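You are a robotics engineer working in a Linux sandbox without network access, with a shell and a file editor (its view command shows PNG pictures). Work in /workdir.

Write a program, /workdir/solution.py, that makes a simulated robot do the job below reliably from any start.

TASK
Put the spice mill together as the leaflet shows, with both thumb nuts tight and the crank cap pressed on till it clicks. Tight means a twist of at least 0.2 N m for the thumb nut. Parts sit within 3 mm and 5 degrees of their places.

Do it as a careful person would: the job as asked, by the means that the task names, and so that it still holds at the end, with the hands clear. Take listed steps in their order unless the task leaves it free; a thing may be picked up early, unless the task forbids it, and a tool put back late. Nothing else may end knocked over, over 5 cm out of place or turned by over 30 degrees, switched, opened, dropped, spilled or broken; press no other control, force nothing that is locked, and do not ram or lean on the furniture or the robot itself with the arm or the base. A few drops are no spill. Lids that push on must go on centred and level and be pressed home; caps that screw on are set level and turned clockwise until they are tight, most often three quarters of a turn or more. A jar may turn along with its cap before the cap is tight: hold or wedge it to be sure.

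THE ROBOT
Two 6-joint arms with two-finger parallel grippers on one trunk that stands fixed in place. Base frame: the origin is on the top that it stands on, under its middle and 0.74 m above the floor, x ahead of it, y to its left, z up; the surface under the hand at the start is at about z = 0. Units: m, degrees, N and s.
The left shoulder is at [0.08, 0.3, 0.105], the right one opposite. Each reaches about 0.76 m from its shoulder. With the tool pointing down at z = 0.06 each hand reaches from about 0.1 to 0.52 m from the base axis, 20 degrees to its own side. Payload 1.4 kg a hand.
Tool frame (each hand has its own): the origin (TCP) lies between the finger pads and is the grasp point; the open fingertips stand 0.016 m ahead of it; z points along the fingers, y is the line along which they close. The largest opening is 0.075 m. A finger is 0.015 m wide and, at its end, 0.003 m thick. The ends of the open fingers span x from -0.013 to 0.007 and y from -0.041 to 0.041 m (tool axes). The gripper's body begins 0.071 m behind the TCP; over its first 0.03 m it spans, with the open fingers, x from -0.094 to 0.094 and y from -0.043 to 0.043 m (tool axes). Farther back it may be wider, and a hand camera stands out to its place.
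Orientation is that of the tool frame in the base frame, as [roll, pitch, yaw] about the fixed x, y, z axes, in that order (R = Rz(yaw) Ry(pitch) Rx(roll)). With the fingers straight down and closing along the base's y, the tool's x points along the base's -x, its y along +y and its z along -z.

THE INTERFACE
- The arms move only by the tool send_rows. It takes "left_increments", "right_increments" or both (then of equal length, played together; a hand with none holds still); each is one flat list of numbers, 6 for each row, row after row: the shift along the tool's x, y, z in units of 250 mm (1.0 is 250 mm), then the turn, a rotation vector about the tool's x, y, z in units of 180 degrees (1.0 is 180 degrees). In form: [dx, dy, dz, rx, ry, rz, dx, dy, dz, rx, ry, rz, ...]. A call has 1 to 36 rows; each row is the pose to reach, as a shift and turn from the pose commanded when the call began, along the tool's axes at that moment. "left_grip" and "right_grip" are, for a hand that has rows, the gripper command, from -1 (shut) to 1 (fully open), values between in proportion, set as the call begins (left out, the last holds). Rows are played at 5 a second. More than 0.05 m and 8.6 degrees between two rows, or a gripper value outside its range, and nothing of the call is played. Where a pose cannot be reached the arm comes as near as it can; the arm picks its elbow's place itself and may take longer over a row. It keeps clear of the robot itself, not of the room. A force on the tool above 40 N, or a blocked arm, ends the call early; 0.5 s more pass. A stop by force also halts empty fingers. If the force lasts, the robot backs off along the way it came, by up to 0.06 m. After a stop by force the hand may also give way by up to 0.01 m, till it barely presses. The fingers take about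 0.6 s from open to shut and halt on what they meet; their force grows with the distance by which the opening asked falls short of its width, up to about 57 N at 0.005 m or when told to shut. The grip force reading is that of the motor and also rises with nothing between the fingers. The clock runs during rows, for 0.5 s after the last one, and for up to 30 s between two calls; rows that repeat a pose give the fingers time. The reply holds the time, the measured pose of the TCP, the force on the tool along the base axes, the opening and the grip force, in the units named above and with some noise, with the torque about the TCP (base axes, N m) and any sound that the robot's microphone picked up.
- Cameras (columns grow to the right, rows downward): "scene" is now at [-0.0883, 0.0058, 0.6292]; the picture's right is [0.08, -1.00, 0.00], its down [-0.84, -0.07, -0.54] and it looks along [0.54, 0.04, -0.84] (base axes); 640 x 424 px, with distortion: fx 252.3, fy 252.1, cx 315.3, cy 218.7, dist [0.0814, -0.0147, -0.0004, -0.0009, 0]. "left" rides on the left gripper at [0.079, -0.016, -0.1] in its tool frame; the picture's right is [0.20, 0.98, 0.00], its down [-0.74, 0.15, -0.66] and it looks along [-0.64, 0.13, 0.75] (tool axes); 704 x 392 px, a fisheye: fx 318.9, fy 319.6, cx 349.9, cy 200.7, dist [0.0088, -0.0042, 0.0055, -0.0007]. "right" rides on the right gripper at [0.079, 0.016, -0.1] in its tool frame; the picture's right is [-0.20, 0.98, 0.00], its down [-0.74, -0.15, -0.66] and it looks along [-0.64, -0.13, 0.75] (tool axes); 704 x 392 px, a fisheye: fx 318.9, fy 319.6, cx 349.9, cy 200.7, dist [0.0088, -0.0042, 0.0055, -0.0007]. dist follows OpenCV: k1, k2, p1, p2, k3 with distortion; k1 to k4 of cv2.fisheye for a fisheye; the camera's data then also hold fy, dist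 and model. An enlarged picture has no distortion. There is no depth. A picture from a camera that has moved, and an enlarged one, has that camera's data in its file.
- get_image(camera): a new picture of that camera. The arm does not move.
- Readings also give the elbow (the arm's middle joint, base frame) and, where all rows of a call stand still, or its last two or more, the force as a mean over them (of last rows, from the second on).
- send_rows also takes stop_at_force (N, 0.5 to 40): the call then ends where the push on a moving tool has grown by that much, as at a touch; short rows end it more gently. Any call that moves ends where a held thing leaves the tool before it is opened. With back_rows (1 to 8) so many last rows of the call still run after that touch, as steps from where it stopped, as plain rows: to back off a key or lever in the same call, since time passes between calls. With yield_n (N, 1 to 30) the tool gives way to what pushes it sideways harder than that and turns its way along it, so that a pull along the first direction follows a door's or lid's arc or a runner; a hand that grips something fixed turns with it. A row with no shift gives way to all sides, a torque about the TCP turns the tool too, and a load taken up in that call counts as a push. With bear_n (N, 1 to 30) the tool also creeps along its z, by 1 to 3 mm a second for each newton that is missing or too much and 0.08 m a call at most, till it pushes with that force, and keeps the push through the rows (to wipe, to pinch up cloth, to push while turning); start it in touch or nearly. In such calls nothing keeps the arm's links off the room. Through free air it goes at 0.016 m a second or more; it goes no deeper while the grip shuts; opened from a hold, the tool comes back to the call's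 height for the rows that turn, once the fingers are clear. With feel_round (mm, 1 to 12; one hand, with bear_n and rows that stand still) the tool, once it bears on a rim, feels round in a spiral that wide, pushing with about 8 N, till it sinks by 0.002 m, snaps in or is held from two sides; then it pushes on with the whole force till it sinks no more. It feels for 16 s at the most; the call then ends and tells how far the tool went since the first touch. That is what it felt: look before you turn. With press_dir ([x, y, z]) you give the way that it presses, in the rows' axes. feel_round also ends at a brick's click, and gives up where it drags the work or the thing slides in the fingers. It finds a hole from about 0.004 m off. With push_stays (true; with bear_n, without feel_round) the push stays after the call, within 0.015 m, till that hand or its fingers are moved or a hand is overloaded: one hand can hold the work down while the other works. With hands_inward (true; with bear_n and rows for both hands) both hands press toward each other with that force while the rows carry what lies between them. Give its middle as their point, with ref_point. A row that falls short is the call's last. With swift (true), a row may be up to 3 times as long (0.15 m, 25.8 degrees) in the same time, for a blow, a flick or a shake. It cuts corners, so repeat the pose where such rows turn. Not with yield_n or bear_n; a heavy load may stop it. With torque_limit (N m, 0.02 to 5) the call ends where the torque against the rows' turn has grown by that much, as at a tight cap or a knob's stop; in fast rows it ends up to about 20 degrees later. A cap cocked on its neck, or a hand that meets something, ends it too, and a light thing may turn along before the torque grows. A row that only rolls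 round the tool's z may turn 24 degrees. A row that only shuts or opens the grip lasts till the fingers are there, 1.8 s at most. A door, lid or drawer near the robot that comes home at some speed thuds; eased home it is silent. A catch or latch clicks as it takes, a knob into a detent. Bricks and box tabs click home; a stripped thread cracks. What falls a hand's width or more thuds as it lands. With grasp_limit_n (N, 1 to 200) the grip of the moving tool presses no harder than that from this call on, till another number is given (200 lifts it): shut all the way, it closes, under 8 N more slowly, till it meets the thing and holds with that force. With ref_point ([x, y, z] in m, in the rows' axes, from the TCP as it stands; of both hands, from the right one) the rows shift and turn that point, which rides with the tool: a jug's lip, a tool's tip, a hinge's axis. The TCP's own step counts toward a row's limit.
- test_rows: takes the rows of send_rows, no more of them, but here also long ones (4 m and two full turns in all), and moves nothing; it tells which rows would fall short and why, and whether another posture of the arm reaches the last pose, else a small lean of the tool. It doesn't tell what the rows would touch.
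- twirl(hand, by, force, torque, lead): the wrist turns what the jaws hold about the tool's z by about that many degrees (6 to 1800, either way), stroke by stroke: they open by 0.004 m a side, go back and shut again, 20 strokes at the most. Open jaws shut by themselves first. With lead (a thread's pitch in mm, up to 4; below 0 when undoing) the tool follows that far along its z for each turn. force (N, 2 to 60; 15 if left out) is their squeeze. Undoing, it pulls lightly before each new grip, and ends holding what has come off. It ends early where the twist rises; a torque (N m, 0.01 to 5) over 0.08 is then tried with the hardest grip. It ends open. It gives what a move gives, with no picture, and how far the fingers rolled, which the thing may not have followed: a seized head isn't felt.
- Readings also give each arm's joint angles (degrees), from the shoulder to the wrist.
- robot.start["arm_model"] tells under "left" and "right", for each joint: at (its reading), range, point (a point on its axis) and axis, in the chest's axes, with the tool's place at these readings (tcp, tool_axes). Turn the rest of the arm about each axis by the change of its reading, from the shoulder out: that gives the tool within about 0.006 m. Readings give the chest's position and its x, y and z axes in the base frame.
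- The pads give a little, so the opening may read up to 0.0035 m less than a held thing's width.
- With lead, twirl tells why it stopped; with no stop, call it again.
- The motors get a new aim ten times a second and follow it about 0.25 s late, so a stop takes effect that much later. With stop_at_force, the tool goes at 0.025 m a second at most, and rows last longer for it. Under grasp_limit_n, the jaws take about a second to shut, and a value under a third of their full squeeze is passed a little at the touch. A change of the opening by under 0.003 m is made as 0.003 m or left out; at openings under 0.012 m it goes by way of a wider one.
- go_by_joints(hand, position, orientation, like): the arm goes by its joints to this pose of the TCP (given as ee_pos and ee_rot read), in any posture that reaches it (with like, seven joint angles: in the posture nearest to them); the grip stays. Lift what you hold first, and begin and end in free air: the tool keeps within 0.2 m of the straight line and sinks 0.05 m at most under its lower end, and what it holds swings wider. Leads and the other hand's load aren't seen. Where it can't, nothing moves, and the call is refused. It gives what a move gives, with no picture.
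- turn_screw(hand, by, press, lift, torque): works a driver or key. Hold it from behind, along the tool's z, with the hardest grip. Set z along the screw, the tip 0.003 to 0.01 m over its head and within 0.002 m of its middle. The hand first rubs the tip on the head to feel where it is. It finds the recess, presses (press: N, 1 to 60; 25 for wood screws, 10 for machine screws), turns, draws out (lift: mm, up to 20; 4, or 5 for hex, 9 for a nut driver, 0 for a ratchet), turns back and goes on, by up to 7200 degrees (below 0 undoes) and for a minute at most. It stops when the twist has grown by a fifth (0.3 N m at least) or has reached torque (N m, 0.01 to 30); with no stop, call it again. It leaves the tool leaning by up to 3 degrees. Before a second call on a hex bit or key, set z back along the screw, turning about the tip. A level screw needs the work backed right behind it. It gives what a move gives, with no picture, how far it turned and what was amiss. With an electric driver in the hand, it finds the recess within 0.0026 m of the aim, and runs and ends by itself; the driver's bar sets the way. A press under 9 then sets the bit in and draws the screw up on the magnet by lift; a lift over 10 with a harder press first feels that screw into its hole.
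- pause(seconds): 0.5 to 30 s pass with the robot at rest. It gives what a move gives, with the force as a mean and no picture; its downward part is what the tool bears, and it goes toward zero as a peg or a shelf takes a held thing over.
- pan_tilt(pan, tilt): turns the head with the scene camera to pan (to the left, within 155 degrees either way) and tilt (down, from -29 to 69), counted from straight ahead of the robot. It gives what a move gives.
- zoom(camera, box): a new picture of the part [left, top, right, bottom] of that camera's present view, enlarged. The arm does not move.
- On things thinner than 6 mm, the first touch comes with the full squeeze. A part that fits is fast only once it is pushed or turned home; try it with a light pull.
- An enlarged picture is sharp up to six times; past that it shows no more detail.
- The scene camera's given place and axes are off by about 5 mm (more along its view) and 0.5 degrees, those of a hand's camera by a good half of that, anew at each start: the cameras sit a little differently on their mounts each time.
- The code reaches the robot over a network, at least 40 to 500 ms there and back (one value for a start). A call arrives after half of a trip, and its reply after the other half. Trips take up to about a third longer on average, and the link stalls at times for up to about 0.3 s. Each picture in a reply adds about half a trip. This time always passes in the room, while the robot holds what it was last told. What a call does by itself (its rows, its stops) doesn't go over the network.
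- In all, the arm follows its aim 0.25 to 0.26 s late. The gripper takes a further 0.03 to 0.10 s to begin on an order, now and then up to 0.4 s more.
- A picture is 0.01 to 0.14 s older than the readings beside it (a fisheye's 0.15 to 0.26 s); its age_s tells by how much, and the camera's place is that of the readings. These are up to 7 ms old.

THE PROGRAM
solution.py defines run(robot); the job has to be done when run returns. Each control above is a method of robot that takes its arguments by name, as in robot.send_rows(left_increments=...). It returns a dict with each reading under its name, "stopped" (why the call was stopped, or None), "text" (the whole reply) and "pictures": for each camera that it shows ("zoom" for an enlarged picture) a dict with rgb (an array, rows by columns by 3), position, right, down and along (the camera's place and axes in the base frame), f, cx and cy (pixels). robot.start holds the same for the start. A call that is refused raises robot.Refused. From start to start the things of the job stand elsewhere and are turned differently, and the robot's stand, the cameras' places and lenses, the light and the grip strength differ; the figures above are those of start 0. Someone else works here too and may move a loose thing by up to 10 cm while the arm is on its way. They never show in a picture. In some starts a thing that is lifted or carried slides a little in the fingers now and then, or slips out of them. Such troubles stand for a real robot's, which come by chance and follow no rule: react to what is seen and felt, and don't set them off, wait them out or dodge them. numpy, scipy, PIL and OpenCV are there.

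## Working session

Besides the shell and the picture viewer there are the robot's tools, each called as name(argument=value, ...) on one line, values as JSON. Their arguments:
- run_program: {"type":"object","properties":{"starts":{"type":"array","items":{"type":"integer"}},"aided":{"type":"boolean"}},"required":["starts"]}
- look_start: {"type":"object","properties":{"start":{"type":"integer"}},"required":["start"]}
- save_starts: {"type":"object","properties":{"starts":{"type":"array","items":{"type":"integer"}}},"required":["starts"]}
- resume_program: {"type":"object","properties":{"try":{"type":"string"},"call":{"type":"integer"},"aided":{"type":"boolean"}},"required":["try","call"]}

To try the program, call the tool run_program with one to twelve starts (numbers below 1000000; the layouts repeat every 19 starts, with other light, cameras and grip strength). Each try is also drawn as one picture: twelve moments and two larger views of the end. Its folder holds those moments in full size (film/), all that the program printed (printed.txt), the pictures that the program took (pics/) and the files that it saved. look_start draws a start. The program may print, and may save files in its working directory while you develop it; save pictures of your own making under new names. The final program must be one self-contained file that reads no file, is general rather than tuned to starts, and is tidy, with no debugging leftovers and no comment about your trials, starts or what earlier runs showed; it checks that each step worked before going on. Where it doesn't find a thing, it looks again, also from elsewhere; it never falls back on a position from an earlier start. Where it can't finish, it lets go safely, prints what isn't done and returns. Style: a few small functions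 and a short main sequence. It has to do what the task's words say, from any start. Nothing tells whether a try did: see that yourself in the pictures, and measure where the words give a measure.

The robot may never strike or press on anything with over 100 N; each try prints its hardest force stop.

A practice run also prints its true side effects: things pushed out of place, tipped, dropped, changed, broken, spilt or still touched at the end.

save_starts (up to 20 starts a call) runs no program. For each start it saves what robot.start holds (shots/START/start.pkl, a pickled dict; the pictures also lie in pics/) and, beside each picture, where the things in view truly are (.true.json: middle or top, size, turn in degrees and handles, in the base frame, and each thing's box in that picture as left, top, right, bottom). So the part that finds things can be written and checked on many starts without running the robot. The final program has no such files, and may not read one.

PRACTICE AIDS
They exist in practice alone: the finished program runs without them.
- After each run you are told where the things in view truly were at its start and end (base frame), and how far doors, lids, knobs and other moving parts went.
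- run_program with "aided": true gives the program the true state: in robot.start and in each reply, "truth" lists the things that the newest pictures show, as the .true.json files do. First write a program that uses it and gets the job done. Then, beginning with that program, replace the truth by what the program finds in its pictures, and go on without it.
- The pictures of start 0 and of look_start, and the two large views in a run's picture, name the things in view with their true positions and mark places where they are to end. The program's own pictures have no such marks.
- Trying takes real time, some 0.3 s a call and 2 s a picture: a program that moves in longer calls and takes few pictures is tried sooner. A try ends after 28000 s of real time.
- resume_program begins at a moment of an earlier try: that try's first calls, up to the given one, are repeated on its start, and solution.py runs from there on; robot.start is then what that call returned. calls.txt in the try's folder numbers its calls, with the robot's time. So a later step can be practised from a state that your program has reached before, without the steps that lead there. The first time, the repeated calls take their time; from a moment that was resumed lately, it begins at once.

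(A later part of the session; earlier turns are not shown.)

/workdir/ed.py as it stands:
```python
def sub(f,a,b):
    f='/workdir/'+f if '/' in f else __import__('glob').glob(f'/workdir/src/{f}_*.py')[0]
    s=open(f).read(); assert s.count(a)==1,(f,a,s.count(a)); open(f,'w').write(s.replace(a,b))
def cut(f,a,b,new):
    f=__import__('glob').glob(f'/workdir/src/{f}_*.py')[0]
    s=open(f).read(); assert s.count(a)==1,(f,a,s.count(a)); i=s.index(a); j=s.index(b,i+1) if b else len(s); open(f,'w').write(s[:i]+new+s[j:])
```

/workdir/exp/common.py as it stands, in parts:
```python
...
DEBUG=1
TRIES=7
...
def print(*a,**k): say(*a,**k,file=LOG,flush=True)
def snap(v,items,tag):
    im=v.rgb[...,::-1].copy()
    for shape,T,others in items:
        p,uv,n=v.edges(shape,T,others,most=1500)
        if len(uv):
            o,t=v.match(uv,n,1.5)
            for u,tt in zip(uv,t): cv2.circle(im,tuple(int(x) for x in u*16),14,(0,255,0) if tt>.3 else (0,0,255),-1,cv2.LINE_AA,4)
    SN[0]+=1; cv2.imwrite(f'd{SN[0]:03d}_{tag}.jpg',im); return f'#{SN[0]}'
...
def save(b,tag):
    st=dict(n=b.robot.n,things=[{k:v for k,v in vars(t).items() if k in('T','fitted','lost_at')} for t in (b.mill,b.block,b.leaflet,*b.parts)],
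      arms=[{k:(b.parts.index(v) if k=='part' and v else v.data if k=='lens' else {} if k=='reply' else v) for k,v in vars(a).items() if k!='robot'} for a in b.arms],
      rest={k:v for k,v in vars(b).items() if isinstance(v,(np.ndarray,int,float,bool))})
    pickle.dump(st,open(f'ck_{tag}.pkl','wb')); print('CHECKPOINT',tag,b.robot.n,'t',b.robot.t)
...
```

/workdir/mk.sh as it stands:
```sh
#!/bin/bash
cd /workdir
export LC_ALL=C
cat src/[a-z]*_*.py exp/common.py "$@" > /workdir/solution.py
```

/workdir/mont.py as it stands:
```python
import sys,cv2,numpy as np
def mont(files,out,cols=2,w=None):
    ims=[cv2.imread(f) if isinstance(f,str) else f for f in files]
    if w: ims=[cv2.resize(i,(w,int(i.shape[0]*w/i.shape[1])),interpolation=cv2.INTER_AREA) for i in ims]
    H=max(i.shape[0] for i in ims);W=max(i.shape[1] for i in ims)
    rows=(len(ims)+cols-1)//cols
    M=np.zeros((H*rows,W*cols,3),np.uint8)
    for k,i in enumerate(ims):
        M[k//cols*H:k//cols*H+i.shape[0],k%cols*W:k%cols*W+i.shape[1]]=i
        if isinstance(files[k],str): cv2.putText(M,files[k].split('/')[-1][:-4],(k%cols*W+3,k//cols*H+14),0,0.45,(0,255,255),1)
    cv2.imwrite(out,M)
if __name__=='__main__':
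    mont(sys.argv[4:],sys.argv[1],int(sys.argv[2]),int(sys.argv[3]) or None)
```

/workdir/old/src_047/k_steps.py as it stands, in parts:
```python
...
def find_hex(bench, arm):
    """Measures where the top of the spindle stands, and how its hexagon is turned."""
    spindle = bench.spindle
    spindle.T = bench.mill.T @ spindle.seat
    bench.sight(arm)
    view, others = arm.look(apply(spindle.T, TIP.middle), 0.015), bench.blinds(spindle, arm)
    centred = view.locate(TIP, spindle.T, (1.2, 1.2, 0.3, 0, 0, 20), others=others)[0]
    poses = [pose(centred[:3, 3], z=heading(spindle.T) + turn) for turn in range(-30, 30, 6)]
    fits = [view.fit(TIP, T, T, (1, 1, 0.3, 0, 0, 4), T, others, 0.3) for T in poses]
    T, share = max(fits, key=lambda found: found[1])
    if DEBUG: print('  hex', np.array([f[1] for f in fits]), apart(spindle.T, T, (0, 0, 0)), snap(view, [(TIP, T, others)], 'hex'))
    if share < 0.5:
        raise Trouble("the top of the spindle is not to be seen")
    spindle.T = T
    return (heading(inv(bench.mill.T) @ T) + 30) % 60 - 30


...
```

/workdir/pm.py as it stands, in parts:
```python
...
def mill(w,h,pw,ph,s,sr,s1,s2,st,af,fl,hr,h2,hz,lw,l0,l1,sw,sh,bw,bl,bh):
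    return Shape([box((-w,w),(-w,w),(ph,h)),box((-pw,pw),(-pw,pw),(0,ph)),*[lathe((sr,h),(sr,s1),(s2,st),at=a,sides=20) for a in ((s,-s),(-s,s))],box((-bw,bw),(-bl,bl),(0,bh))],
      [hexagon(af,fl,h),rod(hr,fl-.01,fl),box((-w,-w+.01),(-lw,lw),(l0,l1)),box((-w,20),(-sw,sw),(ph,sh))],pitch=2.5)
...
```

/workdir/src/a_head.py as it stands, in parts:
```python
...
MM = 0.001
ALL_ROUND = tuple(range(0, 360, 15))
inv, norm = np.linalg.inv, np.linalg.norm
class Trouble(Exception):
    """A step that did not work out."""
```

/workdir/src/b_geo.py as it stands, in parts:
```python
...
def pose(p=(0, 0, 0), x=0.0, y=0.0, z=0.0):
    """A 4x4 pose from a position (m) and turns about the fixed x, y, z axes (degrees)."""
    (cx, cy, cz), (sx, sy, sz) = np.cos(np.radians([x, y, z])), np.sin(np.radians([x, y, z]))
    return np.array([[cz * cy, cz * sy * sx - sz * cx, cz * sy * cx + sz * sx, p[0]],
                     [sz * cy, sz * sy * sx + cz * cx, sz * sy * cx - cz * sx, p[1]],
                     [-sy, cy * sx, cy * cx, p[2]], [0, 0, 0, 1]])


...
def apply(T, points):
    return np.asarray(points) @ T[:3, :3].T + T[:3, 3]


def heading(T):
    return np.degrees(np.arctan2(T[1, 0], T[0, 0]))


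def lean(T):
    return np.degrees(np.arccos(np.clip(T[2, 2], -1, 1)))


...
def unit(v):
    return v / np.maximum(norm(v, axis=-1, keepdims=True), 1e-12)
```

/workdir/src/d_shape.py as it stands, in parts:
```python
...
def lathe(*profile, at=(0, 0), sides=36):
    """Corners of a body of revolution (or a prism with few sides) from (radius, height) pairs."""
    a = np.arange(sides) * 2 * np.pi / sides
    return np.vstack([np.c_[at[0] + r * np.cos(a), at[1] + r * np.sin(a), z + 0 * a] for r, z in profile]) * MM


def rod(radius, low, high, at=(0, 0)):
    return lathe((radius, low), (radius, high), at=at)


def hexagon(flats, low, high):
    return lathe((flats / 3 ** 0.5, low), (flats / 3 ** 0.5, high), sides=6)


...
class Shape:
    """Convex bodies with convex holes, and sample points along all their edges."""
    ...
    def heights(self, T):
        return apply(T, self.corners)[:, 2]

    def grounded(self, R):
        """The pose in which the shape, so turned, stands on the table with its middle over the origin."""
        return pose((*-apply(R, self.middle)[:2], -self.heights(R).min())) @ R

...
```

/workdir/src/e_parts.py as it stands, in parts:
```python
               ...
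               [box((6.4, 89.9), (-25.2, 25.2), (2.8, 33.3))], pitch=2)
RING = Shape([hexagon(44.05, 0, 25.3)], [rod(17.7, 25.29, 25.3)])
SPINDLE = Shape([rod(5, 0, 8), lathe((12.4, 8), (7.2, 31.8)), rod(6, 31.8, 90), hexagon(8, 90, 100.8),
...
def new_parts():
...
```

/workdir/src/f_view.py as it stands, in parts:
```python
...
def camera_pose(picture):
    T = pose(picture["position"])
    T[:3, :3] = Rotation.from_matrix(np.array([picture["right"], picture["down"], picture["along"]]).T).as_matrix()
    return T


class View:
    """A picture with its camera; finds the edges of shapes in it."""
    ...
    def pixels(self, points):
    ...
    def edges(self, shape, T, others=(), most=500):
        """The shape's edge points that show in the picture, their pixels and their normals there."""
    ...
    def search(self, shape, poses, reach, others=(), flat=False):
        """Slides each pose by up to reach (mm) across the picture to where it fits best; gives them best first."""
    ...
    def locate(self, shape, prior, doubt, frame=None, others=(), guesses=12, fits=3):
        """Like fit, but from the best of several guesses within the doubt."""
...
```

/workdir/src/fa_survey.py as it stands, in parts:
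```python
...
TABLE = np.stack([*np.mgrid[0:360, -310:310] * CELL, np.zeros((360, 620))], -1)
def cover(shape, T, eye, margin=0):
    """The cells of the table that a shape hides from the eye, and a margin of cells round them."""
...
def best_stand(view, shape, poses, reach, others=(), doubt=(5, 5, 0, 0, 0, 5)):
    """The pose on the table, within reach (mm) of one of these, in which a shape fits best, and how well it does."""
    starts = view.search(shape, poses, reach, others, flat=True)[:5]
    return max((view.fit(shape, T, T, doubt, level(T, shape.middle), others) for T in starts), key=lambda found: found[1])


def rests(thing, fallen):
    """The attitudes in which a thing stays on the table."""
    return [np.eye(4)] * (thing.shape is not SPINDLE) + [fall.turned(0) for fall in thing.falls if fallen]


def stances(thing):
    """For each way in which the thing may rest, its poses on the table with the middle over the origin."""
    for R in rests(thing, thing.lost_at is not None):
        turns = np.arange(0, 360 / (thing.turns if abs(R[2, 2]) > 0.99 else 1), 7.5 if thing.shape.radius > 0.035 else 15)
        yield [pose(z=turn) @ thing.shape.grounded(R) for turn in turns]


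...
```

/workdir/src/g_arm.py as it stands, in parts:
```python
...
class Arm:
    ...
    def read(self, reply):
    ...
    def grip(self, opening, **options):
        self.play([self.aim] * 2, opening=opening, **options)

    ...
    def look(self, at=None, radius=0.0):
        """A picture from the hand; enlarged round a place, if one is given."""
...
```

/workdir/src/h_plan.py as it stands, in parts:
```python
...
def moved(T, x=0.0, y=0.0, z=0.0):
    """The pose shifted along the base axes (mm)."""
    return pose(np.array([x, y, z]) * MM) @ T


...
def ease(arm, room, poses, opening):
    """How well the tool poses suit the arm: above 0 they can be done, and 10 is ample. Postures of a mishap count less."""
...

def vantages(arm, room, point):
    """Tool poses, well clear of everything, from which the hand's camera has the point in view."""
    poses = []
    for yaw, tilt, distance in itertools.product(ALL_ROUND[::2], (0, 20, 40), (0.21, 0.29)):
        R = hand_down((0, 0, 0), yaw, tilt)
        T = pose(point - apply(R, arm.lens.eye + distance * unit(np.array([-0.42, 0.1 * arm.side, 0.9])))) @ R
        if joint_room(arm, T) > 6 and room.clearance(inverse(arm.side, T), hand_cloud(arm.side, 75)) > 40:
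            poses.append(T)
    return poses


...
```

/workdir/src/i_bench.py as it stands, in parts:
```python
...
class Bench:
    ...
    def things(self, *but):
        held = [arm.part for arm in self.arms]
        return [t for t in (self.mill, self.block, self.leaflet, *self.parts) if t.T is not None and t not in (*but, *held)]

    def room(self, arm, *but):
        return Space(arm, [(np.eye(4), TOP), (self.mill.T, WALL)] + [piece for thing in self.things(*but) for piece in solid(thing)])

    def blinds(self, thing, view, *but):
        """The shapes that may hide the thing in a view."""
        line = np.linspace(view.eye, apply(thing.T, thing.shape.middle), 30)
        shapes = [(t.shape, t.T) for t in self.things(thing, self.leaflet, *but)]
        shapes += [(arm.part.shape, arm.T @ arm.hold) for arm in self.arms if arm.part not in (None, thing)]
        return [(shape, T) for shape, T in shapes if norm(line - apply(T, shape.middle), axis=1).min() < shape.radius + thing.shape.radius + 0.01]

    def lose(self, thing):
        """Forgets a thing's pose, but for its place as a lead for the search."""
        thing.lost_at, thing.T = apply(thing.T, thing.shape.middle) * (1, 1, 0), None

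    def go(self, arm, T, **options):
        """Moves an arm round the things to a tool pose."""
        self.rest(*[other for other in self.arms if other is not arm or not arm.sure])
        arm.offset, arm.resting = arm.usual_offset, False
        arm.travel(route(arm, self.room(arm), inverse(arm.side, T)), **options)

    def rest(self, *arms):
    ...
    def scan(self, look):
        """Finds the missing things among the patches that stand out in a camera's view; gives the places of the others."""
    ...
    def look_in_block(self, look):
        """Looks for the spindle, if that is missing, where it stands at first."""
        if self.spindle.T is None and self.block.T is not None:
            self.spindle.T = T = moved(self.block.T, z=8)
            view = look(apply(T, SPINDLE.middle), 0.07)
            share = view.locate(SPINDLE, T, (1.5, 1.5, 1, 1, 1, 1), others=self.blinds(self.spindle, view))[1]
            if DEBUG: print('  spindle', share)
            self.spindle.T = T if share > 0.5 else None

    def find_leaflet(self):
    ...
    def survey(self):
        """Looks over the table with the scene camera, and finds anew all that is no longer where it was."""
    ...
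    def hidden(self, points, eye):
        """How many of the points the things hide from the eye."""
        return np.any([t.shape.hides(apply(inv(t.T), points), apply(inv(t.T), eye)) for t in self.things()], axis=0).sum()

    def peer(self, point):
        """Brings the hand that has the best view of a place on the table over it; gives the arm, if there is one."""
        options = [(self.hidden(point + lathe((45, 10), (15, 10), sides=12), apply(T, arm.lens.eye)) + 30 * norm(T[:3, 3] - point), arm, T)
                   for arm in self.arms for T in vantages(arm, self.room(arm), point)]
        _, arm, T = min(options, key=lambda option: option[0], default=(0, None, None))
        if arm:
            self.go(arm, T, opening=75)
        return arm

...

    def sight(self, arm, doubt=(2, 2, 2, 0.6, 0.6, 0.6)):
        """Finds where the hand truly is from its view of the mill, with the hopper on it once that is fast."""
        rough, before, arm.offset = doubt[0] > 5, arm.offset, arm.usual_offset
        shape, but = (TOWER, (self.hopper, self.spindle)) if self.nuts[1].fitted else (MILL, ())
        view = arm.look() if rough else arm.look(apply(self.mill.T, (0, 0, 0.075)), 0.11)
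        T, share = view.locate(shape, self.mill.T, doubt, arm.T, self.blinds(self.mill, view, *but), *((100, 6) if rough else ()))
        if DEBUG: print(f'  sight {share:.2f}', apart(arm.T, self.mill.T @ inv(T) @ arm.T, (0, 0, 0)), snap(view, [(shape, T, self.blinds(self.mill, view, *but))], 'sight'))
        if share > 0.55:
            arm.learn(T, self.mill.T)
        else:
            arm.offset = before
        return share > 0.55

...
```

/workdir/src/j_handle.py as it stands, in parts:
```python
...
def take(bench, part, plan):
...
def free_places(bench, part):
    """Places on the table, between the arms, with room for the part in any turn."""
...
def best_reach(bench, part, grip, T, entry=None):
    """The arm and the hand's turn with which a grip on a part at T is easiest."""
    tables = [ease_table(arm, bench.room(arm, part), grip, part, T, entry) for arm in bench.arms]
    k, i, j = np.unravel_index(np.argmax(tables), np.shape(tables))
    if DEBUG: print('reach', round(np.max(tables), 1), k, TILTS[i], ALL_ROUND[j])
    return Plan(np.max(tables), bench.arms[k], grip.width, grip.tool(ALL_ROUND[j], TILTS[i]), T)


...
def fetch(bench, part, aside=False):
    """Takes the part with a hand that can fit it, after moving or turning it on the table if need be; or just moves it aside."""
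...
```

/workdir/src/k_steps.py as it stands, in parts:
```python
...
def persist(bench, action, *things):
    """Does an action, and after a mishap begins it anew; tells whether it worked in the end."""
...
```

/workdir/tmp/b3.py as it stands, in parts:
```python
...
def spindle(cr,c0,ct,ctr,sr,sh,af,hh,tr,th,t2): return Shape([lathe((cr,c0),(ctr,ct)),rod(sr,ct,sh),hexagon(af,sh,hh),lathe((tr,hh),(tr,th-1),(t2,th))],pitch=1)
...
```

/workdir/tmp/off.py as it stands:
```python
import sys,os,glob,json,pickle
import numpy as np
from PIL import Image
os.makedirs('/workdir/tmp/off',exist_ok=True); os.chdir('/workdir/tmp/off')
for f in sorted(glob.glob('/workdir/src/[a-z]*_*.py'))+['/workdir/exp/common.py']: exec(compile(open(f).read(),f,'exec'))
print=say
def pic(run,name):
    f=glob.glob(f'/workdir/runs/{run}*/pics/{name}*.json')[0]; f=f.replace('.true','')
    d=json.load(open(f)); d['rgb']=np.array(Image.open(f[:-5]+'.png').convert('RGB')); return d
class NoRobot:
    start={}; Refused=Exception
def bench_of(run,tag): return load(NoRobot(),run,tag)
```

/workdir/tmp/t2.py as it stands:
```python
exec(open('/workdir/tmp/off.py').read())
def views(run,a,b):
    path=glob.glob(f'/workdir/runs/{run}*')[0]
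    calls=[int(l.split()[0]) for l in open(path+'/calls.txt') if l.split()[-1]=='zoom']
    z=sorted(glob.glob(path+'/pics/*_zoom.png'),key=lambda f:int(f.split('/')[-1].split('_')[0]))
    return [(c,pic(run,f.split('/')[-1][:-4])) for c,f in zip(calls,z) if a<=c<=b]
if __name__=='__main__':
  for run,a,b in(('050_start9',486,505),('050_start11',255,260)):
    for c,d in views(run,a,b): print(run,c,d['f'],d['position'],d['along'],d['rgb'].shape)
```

```bash
cd /workdir && cat tmp/pc.py; grep -n -A40 "^DROP ring" runs/051_start21/log.txt | cut -c1-200 | head -70
```

```text
import sys,glob
run=glob.glob(f'/workdir/runs/{sys.argv[1]}*')[0]; a,b=int(sys.argv[2]),int(sys.argv[3])
calls=[int(l.split()[0]) for l in open(run+'/calls.txt') if l.split()[-1]=='zoom']
z=sorted(glob.glob(run+'/pics/*_zoom.png'),key=lambda f:int(f.split('/')[-1].split('_')[0]))
if len(z)!=len(calls): print('mismatch',len(z),len(calls),file=sys.stderr)
print(*[f for c,f in zip(calls,z) if a<=c<=b])
141:DROP ring burr call 159 lean 32 [247.93  37.31 102.01]
142-CHECKPOINT drop1_1 159 t 385.6
143-TRUE ring burr (array([275., -20.,  13.]), -87.0, 180, [0.0, 0.026])
144-  check block shown 0.95 share 0.91
145-  check hopper shown 1.00 share 0.81
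146-  check thumb nut shown 1.00 share 0.67
147-  check thumb nut shown 1.00 share 0.68
148-  check crank shown 1.00 share 0.82
149-  check crank cap shown 0.99 share 0.97
150-     ring burr [ 0. -0. -1.] share 0.55 shown 0.73 filled 0.87 of patch 0.95
151-     ring burr [-0.  1. -0.] share 0.58 shown 0.27 filled 1.00 of patch 0.27
152-     ring burr [0.   0.01 1.  ] share 0.83 shown 0.78 filled 0.88 of patch 1.00
153-  patch [ 0.28 -0.03] 444 ring burr #50
154-     ring burr [-0.01  0.01 -1.  ] share 0.67 shown 0.29 filled 1.00 of patch 0.70
155-     ring burr [0.   1.   0.01] share 0.28 shown 0.15 filled 0.93 of patch 0.64
156-     ring burr [ 0.02 -0.01  1.  ] share 0.85 shown 0.28 filled 1.00 of patch 0.69
157-  patch [ 0.28 -0.02] 728 ring burr #51
158-FOUND ring burr (array([269.4 , -28.72,  11.98]), array([ 0.02, -0.01,  1.  ])) call 167
159-turn ring burr (0, 0, 1) 8.9 left tilts 35 46 lean 179 98 [ 0.27 -0.03] [0.43 0.16]
160-  spot ring burr 0.81 [-0.39 -0.16 -1.86 -1.02 -0.57  0.6 ] #52
161-   far [-1.99  2.33 -3.71 -0.69 -0.68  0.44]
162-  spot ring burr 0.78 [-0.66 -0.13  0.67 -0.44 -0.06 -0.07] #53
163-   near [ 0.18  0.64  2.66 -0.95 -0.4  -0.15]
164-   at [-0.37  2.19 -1.66  0.74 -0.02  0.04] [0.3 0.  1.9]
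165-  hold ring burr 50.2 50.1N 0.79 [-0.3  -0.01 -0.7  -0.21 -0.29 -0.37] [-1.34  0.05 11.54] #54
166-route margin -7.3722991943359375
167-  hold ring burr 50.2 50.0N 0.87 [ 0.03  0.02 -0.07  0.06  0.01 -0.02] [-1.31  0.06 11.48] #55
168-TRUE ring burr (array([426., 171.,  22.]), -88.0, 90, [0.0, 0.044])
169-  check block shown 0.95 share 0.91
170-  check hopper shown 1.00 share 0.81
171-  check thumb nut shown 1.00 share 0.69
172-  check thumb nut shown 1.00 share 0.68
173-  check crank shown 1.00 share 0.82
174-  check crank cap shown 0.99 share 0.97
175-  patch [ 0.09 -0.58] 74 None #56
176-  patch [0.45 0.15] 72 None #57
177-  patch [ 0.01 -0.53] 27 None #58
178-     ring burr [-0.  0. -1.] share 0.26 shown 1.00 filled 0.23 of patch 0.85
179-     ring burr [-0.01  1.   -0.  ] share 0.94 shown 1.00 filled 0.24 of patch 1.00
180-     ring burr [0.   0.02 1.  ] share 0.35 shown 1.00 filled 0.23 of patch 0.91
181-  patch [0.45 0.16] 281 None #59
```

```bash
cd /workdir && rm -f tmp/a.png; python3 mont.py tmp/a.png 4 400 $(python3 tmp/pc.py 051_start21 160 172 | tr ' ' '\n' | head -6) $(python3 tmp/pc.py 051_start22 131 150| tr ' ' '\n' | head -10); grep -n -A42 "^DROP ring" runs/051_start22/log.txt | grep -v check | cut -c1-150
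```

```text
129:DROP ring burr call 130 lean 28 [159.09 151.59  65.85]
130-CHECKPOINT drop1_1 130 t 270.9
131-TRUE ring burr (array([138., 142.,  13.]), -60.0, 0, [0.0, 0.026])
138-     ring burr [-0.01  0.   -1.  ] share 0.86 shown 1.00 filled 0.87 of patch 1.00
139-     ring burr [-0.01  1.    0.01] share 0.55 shown 1.00 filled 0.93 of patch 0.78
140-     ring burr [-0.  0.  1.] share 0.82 shown 1.00 filled 0.87 of patch 1.00
141-  patch [0.15 0.15] 541 ring burr #45
142-     ring burr [-0.02  0.01 -1.  ] share 0.53 shown 1.00 filled 0.78 of patch 0.95
143-     ring burr [0.02 1.   0.  ] share 0.42 shown 1.00 filled 0.70 of patch 0.96
144-     ring burr [-0.01  0.02  1.  ] share 0.51 shown 1.00 filled 0.77 of patch 0.94
145-  patch [0.16 0.17] 857 None #46
146-     ring burr [-0. -0. -1.] share 0.00 shown 0.70 filled 0.29 of patch 0.65
147-     ring burr [-0.  1. -0.] share 0.00 shown 0.70 filled 0.30 of patch 0.79
148-     ring burr [-0. -0.  1.] share 0.00 shown 0.68 filled 0.28 of patch 0.63
149-  patch [0.15 0.16] 352 None #47
150-     ring burr [ 0.   -0.01 -1.  ] share 0.65 shown 0.86 filled 0.80 of patch 0.83
151-     ring burr [-0.01  1.   -0.01] share 0.45 shown 0.47 filled 0.82 of patch 0.78
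152-     ring burr [-0.01 -0.02  1.  ] share 0.72 shown 0.85 filled 0.81 of patch 0.82
153-  patch [0.13 0.16] 2152 ring burr #48
154-FOUND ring burr (array([152.9 , 107.96,  12.08]), array([-0.01, -0.02,  1.  ])) call 148
155-turn ring burr (0, 0, 1) 8.9 right tilts 36 46 lean 179 98 [0.15 0.11] [ 0.28 -0.22]
156-  spot ring burr 0.89 [-3.62 34.41  6.94  1.41 -0.08 -0.87] #49
157-   far [-5.92 34.44  9.88  2.2  -0.17 -1.13]
158-  spot ring burr 0.78 [-1.33  1.68  0.87  0.18 -0.1   0.18] #50
159-   near [-2.86  1.84  2.36  0.3  -0.39  0.33]
160-   at [ 0.77  1.43  1.12  0.41 -0.28  0.06] [-0.7 -2.8  0.2]
161-  hold ring burr 50.3 52.4N 0.78 [-1.7  -0.16  0.03  0.65 -0.25  0.41] [-2.13 -0.3  11.52] #51
162-  hold ring burr 50.3 51.9N 0.78 [ 0.02  0.04 -0.05  0.09 -0.04  0.01] [-2.12 -0.28 11.47] #52
163-TRUE ring burr (array([ 270., -211.,   22.]), 89.0, 90, [0.0, 0.044])
170-     ring burr [0.   1.   0.02] share 0.86 shown 1.00 filled 0.33 of patch 0.98
171-     ring burr [ 0.   -0.01  1.  ] share 0.45 shown 1.00 filled 0.26 of patch 1.00
```

View /workdir/tmp/a.png

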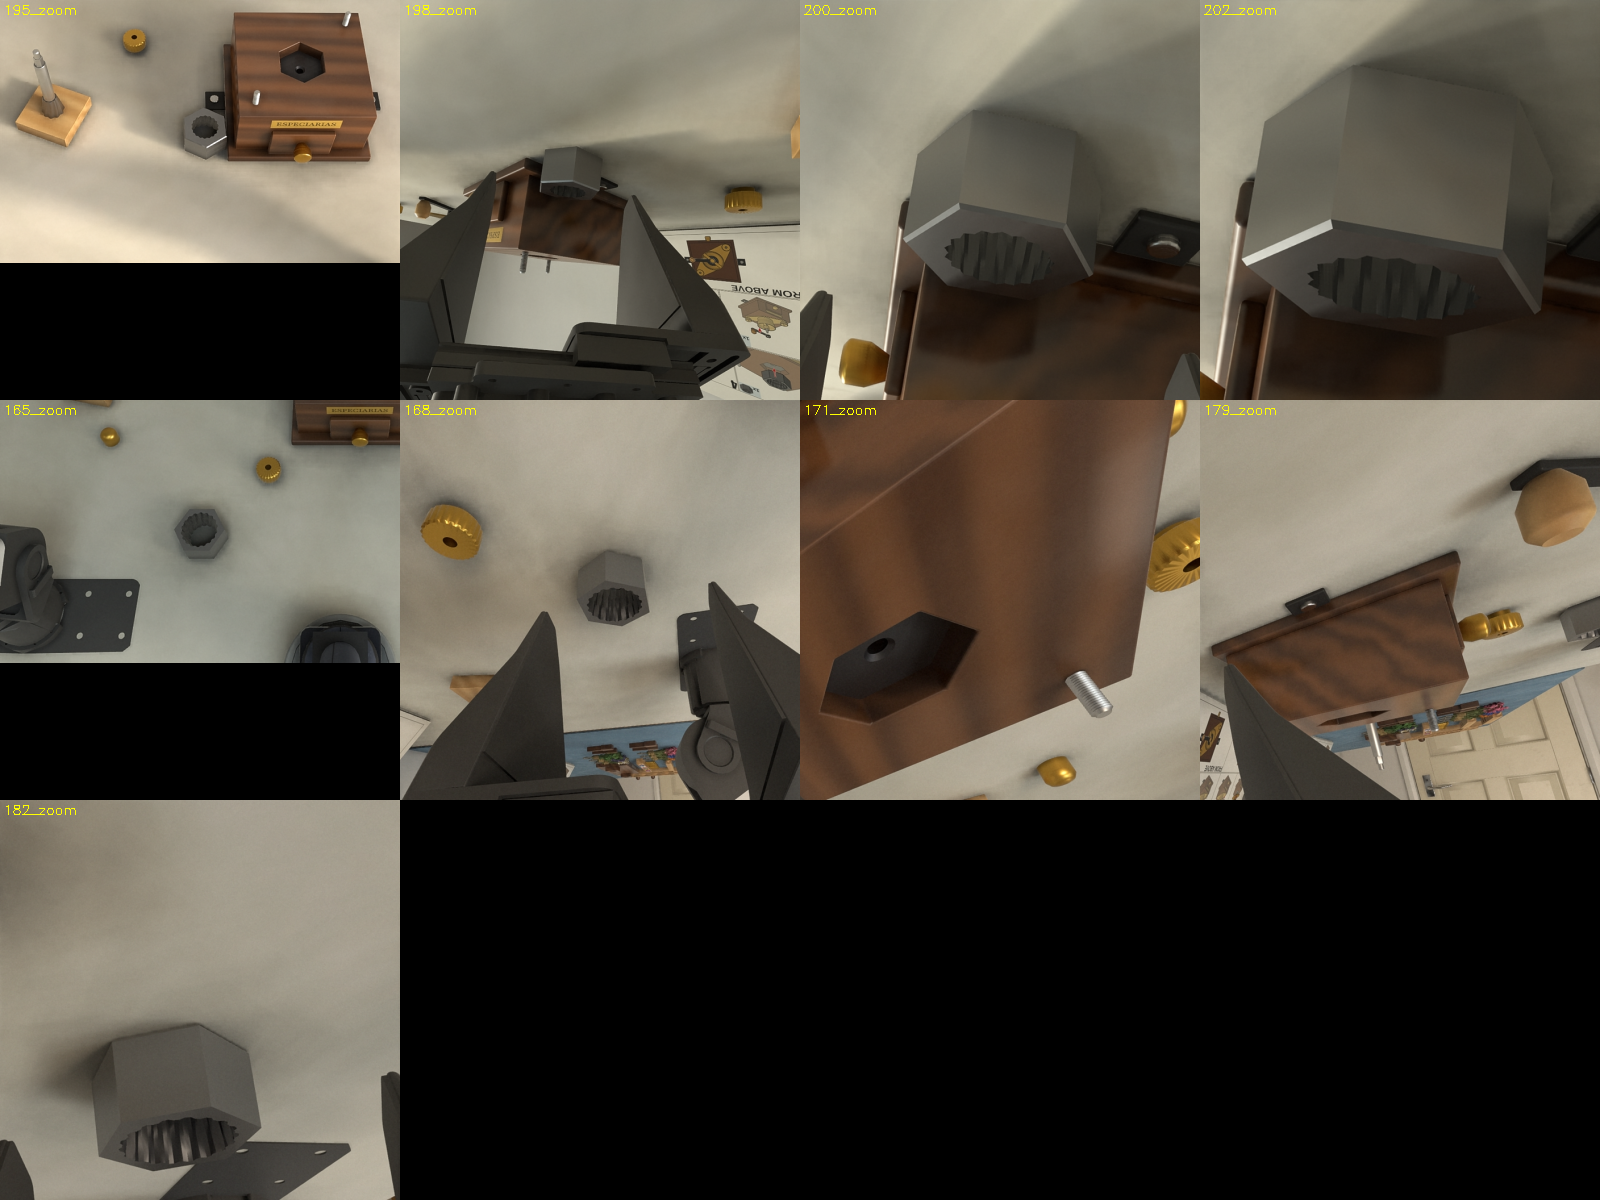

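```bash
cd /workdir && f=runs/051_start20/log.txt; awk '/^TRUE ring burr \(array\(\[404/{n++} n==1' $f | grep -v "^  check" | cut -c1-130 | head -40; echo ......; f=runs/051_start24/log.txt; awk '/^TRUE spindle/{n++} n==1' $f | grep -v "^  check" | cut -c1-130 | head -24; echo .....;  awk '/^TRUE hopper/{n++} n==1' $f | grep -v "^  check" | cut -c1-130 | head -24
```

```text
TRUE ring burr (array([404.,  86.,  22.]), 180.0, 90, [-0.011, 0.055])
     ring burr [ 0.01  0.   -1.  ] share 0.20 shown 0.90 filled 1.00 of patch 0.36
     ring burr [-0.04  1.   -0.  ] share 0.32 shown 0.97 filled 1.00 of patch 0.42
     ring burr [-0.   -0.01  1.  ] share 0.22 shown 0.90 filled 1.00 of patch 0.38
  patch [ 0.06 -0.58] 1647 None #138
  patch [0.39 0.09] 18 None #139
     ring burr [-0. -0. -1.] share 0.26 shown 0.34 filled 0.02 of patch 0.00
     ring burr [ 0.    1.   -0.01] share 0.75 shown 1.00 filled 0.37 of patch 1.00
     ring burr [0. 0. 1.] share 0.28 shown 1.00 filled 0.19 of patch 0.46
  patch [0.46 0.1 ] 204 None #140
  patch [ 0.57 -0.23] 163 None #141
  patch [0.39 0.09] 75 None #142
  patch [0.4  0.08] 27 None #143
     ring burr [-0. -0. -1.] share 0.00 shown 0.09 filled 0.86 of patch 0.16
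     ring burr [-0.  1. -0.] share 0.00 shown 0.23 filled 0.97 of patch 0.67
     ring burr [-0. -0.  1.] share 0.00 shown 0.09 filled 1.00 of patch 0.16
  patch [ 0.62 -0.16] 1241 None #144
  patch [ 0.35 -0.21] 93 None #145
  patch [ 0.37 -0.15] 90 None #146
  patch [ 0.53 -0.04] 73 None #147
  patch [ 0.31 -0.18] 25 None #148
     ring burr [ 0.  0. -1.] share 0.32 shown 0.88 filled 0.43 of patch 1.00
     ring burr [0. 1. 0.] share 0.38 shown 0.21 filled 0.35 of patch 0.32
     ring burr [-0.02 -0.01  1.  ] share 0.42 shown 0.50 filled 0.53 of patch 0.65
  patch [0.4 0.1] 386 None #149
  patch [ 0.66 -0.42] 307 None #150
  patch [ 0.69 -0.52] 168 None #151
  patch [0.43 0.05] 166 None #152
  patch [0.38 0.05] 125 None #153
  patch [ 0.59 -0.59] 92 None #154
  patch [ 0.11 -0.24] 66 None #155
  patch [0.32 0.04] 58 None #156
  patch [ 0.42 -0.06] 130 None #157
  patch [0.41 0.06] 62 None #158
  patch [0.38 0.02] 36 None #159
  patch [0.35 0.02] 18 None #160
     ring burr [ 0.   -0.01 -1.  ] share 0.23 shown 1.00 filled 0.32 of patch 1.00
     ring burr [0.01 1.   0.01] share 0.80 shown 1.00 filled 0.44 of patch 1.00
     ring burr [0.01 0.   1.  ] share 0.33 shown 1.00 filled 0.33 of patch 1.00
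  patch [0.44 0.1 ] 288 None #161
......
TRUE spindle (array([ 242., -160.,    9.]), -54.0, 95, [-0.013, 0.03])
     spindle [1.   0.   0.08] share 0.33 shown 1.00 filled 0.29 of patch 0.16
  patch [0.39 0.37] 1040 block #74
  spindle 0.13125756610731276
     spindle [1.   0.   0.08] share 0.71 shown 1.00 filled 0.27 of patch 1.00
  patch [ 0.21 -0.18] 129 None #75
     spindle [1.   0.   0.08] share 0.26 shown 1.00 filled 0.00 of patch 0.00
  patch [0.01 0.54] 87 None #76
     spindle [ 1.   -0.    0.08] share 0.24 shown 1.00 filled 0.11 of patch 0.57
  patch [ 0.01 -0.52] 51 None #77
  spindle 0.0
     spindle [1.   0.   0.06] share 0.39 shown 1.00 filled 0.35 of patch 0.95
  patch [ 0.21 -0.18] 161 None #78
  patch [ 0.4  -0.21] 25 None #79
  spindle 0.0
     spindle [1.   0.   0.08] share 0.34 shown 0.92 filled 0.31 of patch 0.96
  patch [ 0.21 -0.18] 142 None #80
  spindle 0.0
  spindle 0.0
  spindle 0.0
     spindle [1.   0.   0.07] share 0.55 shown 0.00 filled 0.00 of patch 0.00
  patch [0.41 0.03] 552 None #81
  patch [ 0.18 -0.2 ] 30 None #82
  spindle 0.09667392014082501
.....
TRUE hopper (array([ 189., -196.,   32.]), -166.0, 0, [0.0, 0.063])
     hopper [-0. -0. -1.] share 0.86 shown 1.00 filled 0.84 of patch 1.00
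     hopper [0.33 0.94 0.03] share 0.31 shown 0.99 filled 0.69 of patch 0.71
     hopper [-0.33  0.94  0.04] share 0.34 shown 0.76 filled 0.53 of patch 0.39
  patch [ 0.19 -0.2 ] 2315 hopper #145
     hopper [-0.01 -0.01 -1.  ] share 0.21 shown 0.08 filled 0.91 of patch 0.31
     hopper [-0.33  0.94  0.01] share 0.71 shown nan filled 0.00 of patch 0.00
  patch [ 0.18 -0.21] 2877 None #146
  patch [0.4  0.02] 182 None #147
  patch [0.53 0.07] 123 None #148
  patch [0.63 0.11] 215 None #149
  patch [0.52 0.06] 44 None #150
  patch [ 0.24 -0.17] 152 None #151
     hopper [ 0. -0. -1.] share 0.32 shown 0.71 filled 0.00 of patch 0.89
     hopper [-0.31  0.95  0.04] share 0.39 shown 0.52 filled 0.00 of patch 0.89
  patch [0.61 0.11] 1327 None #152
     hopper [-0.01 -0.01 -1.  ] share 0.26 shown 0.28 filled 0.69 of patch 1.00
  patch [ 0.13 -0.21] 660 None #153
FOUND hopper None call 590
Mishap: the hopper is not to be found.
```

```bash
cd /workdir && cat > tmp/r1.py <<'E'
exec(open('/workdir/tmp/t2.py').read().split("if __name__")[0])
def rect(v,T,z,half=30,res=0.12):
    g=np.mgrid[-half:half:res,-half:half:res]; P=np.stack([g[0],g[1],0*g[0]+z],-1)*MM
    im=cv2.remap(v.rgb,v.pixels(apply(T,P)).astype(np.float32),None,cv2.INTER_CUBIC)
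    im=np.clip((im.astype(float)-np.percentile(im,1))*255/(np.percentile(im,90)-np.percentile(im,1)),0,255).astype(np.uint8).copy()
    for r in (10,12,14,16,18,20): 
        for a in np.arange(0,360,5): cv2.circle(im,(int((half+r*np.cos(np.radians(a)))/res),int((half+r*np.sin(np.radians(a)))/res)),1,(255,0,0) if r%4 else (0,255,0),-1)
    return im
out=[]
for run,name,p,flip in (('051_start21','202_zoom',(.269,-.029),1),('051_start21','200_zoom',(.269,-.029),1),('051_start22','182_zoom',(.15,.14),0),('051_start22','168_zoom',(.15,.14),0)):
    d=pic(run,name); v=View(d,camera_pose(d))
    R=pose(x=180) if flip else np.eye(4)
    c=v.eye+unit(v.T[:3,2])*0.1
    poses=[pose((*p,0),z=a)@RING.grounded(R) for a in range(0,60,5)]
    best=None
    for T in v.search(RING,poses,60,flat=True)[:6]:
        T,s=v.locate(RING,T,(8,8,10,4,4,4),guesses=30)
        if best is None or s>best[1]: best=T,s
    T,s=best; print(name,s,T[:3,3])
    out.append(rect(v,T,0 if flip else 25.3))
Image.fromarray(np.vstack([np.hstack(out[:2]),np.hstack(out[2:])])).save('/workdir/tmp/a.png')
E
rm -f tmp/a.png; python3 tmp/r1.py
```

```text
202_zoom 0.7836293873410096 [ 0.28 -0.02  0.02]
200_zoom 0.8104205721865625 [ 0.28 -0.02  0.02]
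182_zoom 0.7870865212889087 [0.14 0.13 0.  ]
168_zoom 0.8179158103781196 [0.14 0.13 0.01]
```

View /workdir/tmp/a.png

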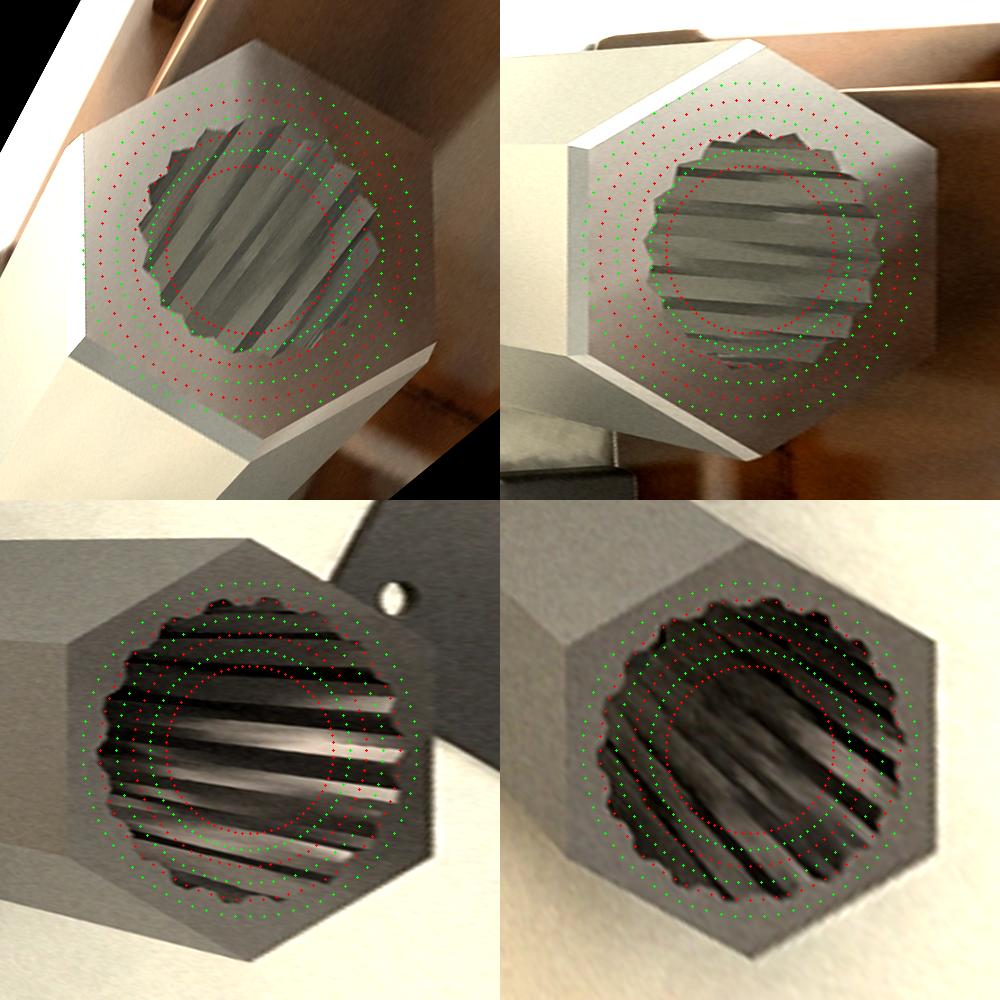

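```bash
cd /workdir && cat ed.py && cp -r src old/src_051 && python3 - <<'E'
from ed import *
sub('e','RING = Shape([hexagon(44.05, 0, 25.3)], [rod(17.7, 25.29, 25.3)])','RING = Shape([hexagon(44.05, 0, 25.3)], [rod(17.7, 25.29, 25.3), rod(13.5, 0, 0.01)])')
s=open('src/fa_survey.py').read()
i=s.index('def stances(thing):')
s=s[:i]+'''def best_rest(view, thing, spot, reach, others):
    """The pose on the table, seen against a spot of it, in which a thing explains most edges, and the share of them that agree."""
    shape, fallen, found = thing.shape, thing.lost_at is not None, []
    for R in rests(thing, fallen):
        T = shape.grounded(R)
        place = (spot + (view.eye - spot) * apply(T, shape.middle)[2] / view.eye[2]) * (1, 1, 0)
        turns = np.arange(0, 360 / (thing.turns if abs(R[2, 2]) > 0.99 else 1), 7.5 if shape.radius > 0.035 else 15)
        T, share = best_stand(view, shape, [pose(place, z=turn) @ T for turn in turns], reach, others, (5, 5, 3 * fallen, fallen, fallen, 5))
        found.append(((share - 0.45) * len(view.edges(shape, T, others, most=9999)[0]), T, share))
        if DEBUG and fallen: print(f'     {thing.name} {-R[2, :3]} share {share:.2f} evidence {found[-1][0]:.0f} heading {heading(T):.0f}')
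    return max(found, key=lambda option: option[0], default=(0, None, 0))[1:]


def recognise(view, things, patch, known, cells, warm, dark):
    """Which of the things makes a patch on the table, and its pose."""
    spot, found = TABLE[patch].mean(0), [(0, None, None)]
    for thing in things:
        shape, fallen = thing.shape, thing.lost_at is not None
        if not 0.3 < cover(shape, pose(spot) @ shape.grounded(np.eye(4)), view.eye).sum() / patch.sum() < 7 + 8 * fallen:
            continue
        T, share = best_rest(view, thing, spot, 0.6 * shape.radius / MM + 10 + 15 * fallen, known)
        if share > 0.55:
            covered = cover(shape, T, view.eye)
            shown, explained = (covered & cells).sum(), (covered & patch).sum() / patch.sum()
            filled = (covered & (warm if thing.warm else warm | dark)).sum() / max(shown, 1)
            if DEBUG > 1 or DEBUG and fallen: print(f'    {thing.name} {-T[2, :3]} share {share:.2f} shown {shown / max(covered.sum(), 1):.2f} filled {filled:.2f} of patch {explained:.2f}')
            if shown > min(400, (1.1 - share) * covered.sum()) and explained > 0.35 and (filled > 0.45 or fallen and share + filled > 0.9):
                found.append((share ** 3 * explained ** 0.5, thing, T))
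    return max(found, key=lambda option: option[0])[1:]


'''
open('src/fa_survey.py','w').write(s)
sub('h','''def vantages(arm, room, point):''','''def vantages(arm, room, point, tilts=(0, 20, 40)):''')
sub('h','itertools.product(ALL_ROUND[::2], (0, 20, 40), (0.21, 0.29))','itertools.product(ALL_ROUND[::2], tilts, (0.21, 0.29))')
cut('i','    def peer(self, point):','    def sight(self, arm','''    def peer(self, point, axis=(0, 0, 1)):
        """Brings the hand with the best view of a place on the table over it, looking along an axis if it can; gives that arm."""
        def cost(arm, T):
            eye = apply(T, arm.lens.eye)
            return self.hidden(point + lathe((25, 20), (10, 20), sides=12), eye) + 30 * norm(eye - point) - 6 * min(abs(unit(eye - point) @ axis), 0.85)
        options = [(arm, T) for arm in self.arms for T in vantages(arm, self.room(arm), point, (-15, 0, 15, 30))]
        arm, T = min(options, key=lambda option: cost(*option), default=(None, None))
        if arm:
            self.go(arm, T, opening=75)
        return arm

    def inspect(self, part):
        """Looks from close by at which way up a small part lies."""
        middle = apply(part.T, part.shape.middle)
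        arm = self.peer(middle, part.T[:3, 2])
        if arm:
            view = arm.look(middle, part.shape.radius + 20 * MM)
            spot = view.eye + (middle - view.eye) * view.eye[2] / (view.eye - middle)[2]
            T, share = best_rest(view, part, spot, 22, self.blinds(part, view))
            if DEBUG: print('  inspect', part.name, round(share, 2), snap(view, [(part.shape, T, self.blinds(part, view))], 'inspect')); keep_view(self, view, part, spot)
            if share > 0.55:
                part.T = moved(T, z=-part.shape.heights(T).min() / MM)

    def update(self):
        """Brings all poses up to date. The hands look for parts that the scene camera misses, and at those that may have fallen."""
        leads = self.survey()[:3]
        usual = [(0.13, 0), (0.12, 0.16), (0.12, -0.16), (-0.16, 0), (0, 0.3), (0, -0.3), (-0.1, 0.42), (-0.1, -0.42)]
        leads = [part.lost_at for part in self.parts if part.T is None and part.lost_at is not None] + leads
        for point in (*leads, *[apply(self.mill.T, (x, y, 0)) for x, y in usual]):
            arm = any(part.T is None for part in self.parts) and self.peer(point)
            if arm:
                self.scan(arm.look)
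        for thing in self.things():
            if thing.lost_at is not None and thing.falls and thing.shape.radius < 0.035:
                self.inspect(thing)
            thing.lost_at = None

''')
E
grep -n "hidden" src/i_bench.py; cat >> exp/common.py <<'E'

def keep_view(b,view,part,spot):
    pickle.dump(dict(data=view.data,T=view.T,blinds=[(next((k for k,v in globals().items() if v is s),None),T) for s,T in view.blinds],part=b.parts.index(part),PT=part.T,spot=spot,truth=b.robot.last.get('truth')),open(f'view_{b.robot.n}.pkl','wb'))
E
python3 - <<'E'
import sys; sys.argv=['x']
exec(open('/workdir/tmp/off.py').read())
for t in new_parts(): print(t.name,t.shape.radius)
E
```

```text
def sub(f,a,b):
    f='/workdir/'+f if '/' in f else __import__('glob').glob(f'/workdir/src/{f}_*.py')[0]
    s=open(f).read(); assert s.count(a)==1,(f,a,s.count(a)); open(f,'w').write(s.replace(a,b))
def cut(f,a,b,new):
    f=__import__('glob').glob(f'/workdir/src/{f}_*.py')[0]
    s=open(f).read(); assert s.count(a)==1,(f,a,s.count(a)); i=s.index(a); j=s.index(b,i+1) if b else len(s); open(f,'w').write(s[:i]+new+s[j:])
130:    def hidden(self, points, eye):
138:            return self.hidden(point + lathe((25, 20), (10, 20), sides=12), eye) + 30 * norm(eye - point) - 6 * min(abs(unit(eye - point) @ axis), 0.85)
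drawer 0.06591466073644012
ring burr 0.028404635771882968
spindle 0.055226805085936304
hopper 0.089588015381523
thumb nut 0.014880860190190621
thumb nut 0.014880860190190621
crank 0.048052125083080356
crank cap 0.012836374098630813
```

```bash
cd /workdir && python3 - <<'E'
from ed import *
sub('i','''            self.spindle.T = T if share > 0.5 else None
''','''            if share < 0.5:
                self.spindle.T, self.spindle.lost_at = None, T[:3, 3] if self.spindle.lost_at is None else self.spindle.lost_at
''')
E
cat > exp/drop2.py <<'E'

RNG=None
real_update=Bench.update
def true_of(b,part):
    r=b.robot.get_image(camera='scene'); key={'drawer':'mill drawer','ring burr':'ring burr','spindle':'burr spindle','hopper':'brass hopper','crank':'mill crank'}.get(part.name,part.name)
    ts=[t for t in r.get('truth',[]) if t['name']==key]
    ts.sort(key=lambda t:-min([norm(np.array(t['centre'])-p.T[:3,3]) for p in b.parts if p is not part and p.name==part.name and p.T is not None],default=0))
    return [((np.array(t['centre'])*1000).round(),t['yaw'],t.get('tilt')) for t in ts[:1]]
def update(b):
    lost=[p for p in b.parts if p.lost_at is not None]
    if lost:
        b.rest(*b.arms)
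        for p in lost: print('TRUE',p.name,*true_of(b,p))
    real_update(b)
    for p in lost: print('FOUND',p.name,None if p.T is None else ((apply(p.T,p.shape.middle)*1000).round(),round(lean(p.T))), 'call',b.robot.n)
Bench.update=update
def drop(bench,part):
    bench.update()
    if part.T is None or lean(part.T)>20: return
    plan=max(best_reach(bench,part,g,part.T) for g in part.grips[:2]); arm=plan.arm
    take(bench,part,plan)
    room,places=bench.room(arm),free_places(bench,part)
    for _ in range(400):
        a=RNG.uniform(0,360); R=pose(z=RNG.uniform(0,360))@pose(z=a)@pose(y=RNG.uniform(35,85))@pose(z=-a)
        P=moved(pose(places[RNG.integers(len(places))])@part.shape.grounded(R),z=RNG.uniform(25,90))@inv(arm.hold)
        if ease(arm,room,[P],75)>5: break
    else: P=moved(arm.T,z=60)
    bench.go(arm,P); arm.grip(75)
    print('DROP',part.name,'call',bench.robot.n,'lean',round(lean(arm.T@arm.hold)),(apply(arm.T@arm.hold,part.shape.middle)*1000).round())
    part.T,arm.part=arm.T@arm.hold,None; bench.lose(part)
    save(bench,f'drop{bench.robot.n}')
def right(bench,part):
    bench.update()
    for _ in range(7):
        if part.T is None: raise Trouble('not found')
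        if lean(part.T)<20: print('UPRIGHT',part.name); return
        fetch(bench,part,aside=True)
    raise Trouble('never upright')
def go_on(bench):
    global RNG,TRIES
    RNG=np.random.default_rng(int(abs(bench.mill.T[:2,3]).sum()*1e7)); TRIES=3
    for k in ORDER:
        part=bench.parts[k]
        if part.T is None: continue
        persist(bench,drop,part)
        if not persist(bench,right,part):
            print('GAVE UP',part.name)
            if part.T is None: bench.parts=[p for p in bench.parts]; part.T=pose((2,2,0)); part.lost_at=None; part.fitted=True
    persist(bench,withdraw)
ORDER=[4,7,6,5,7,6,1]
E
./mk.sh exp/drop2.py
```

```text
(no output)
```

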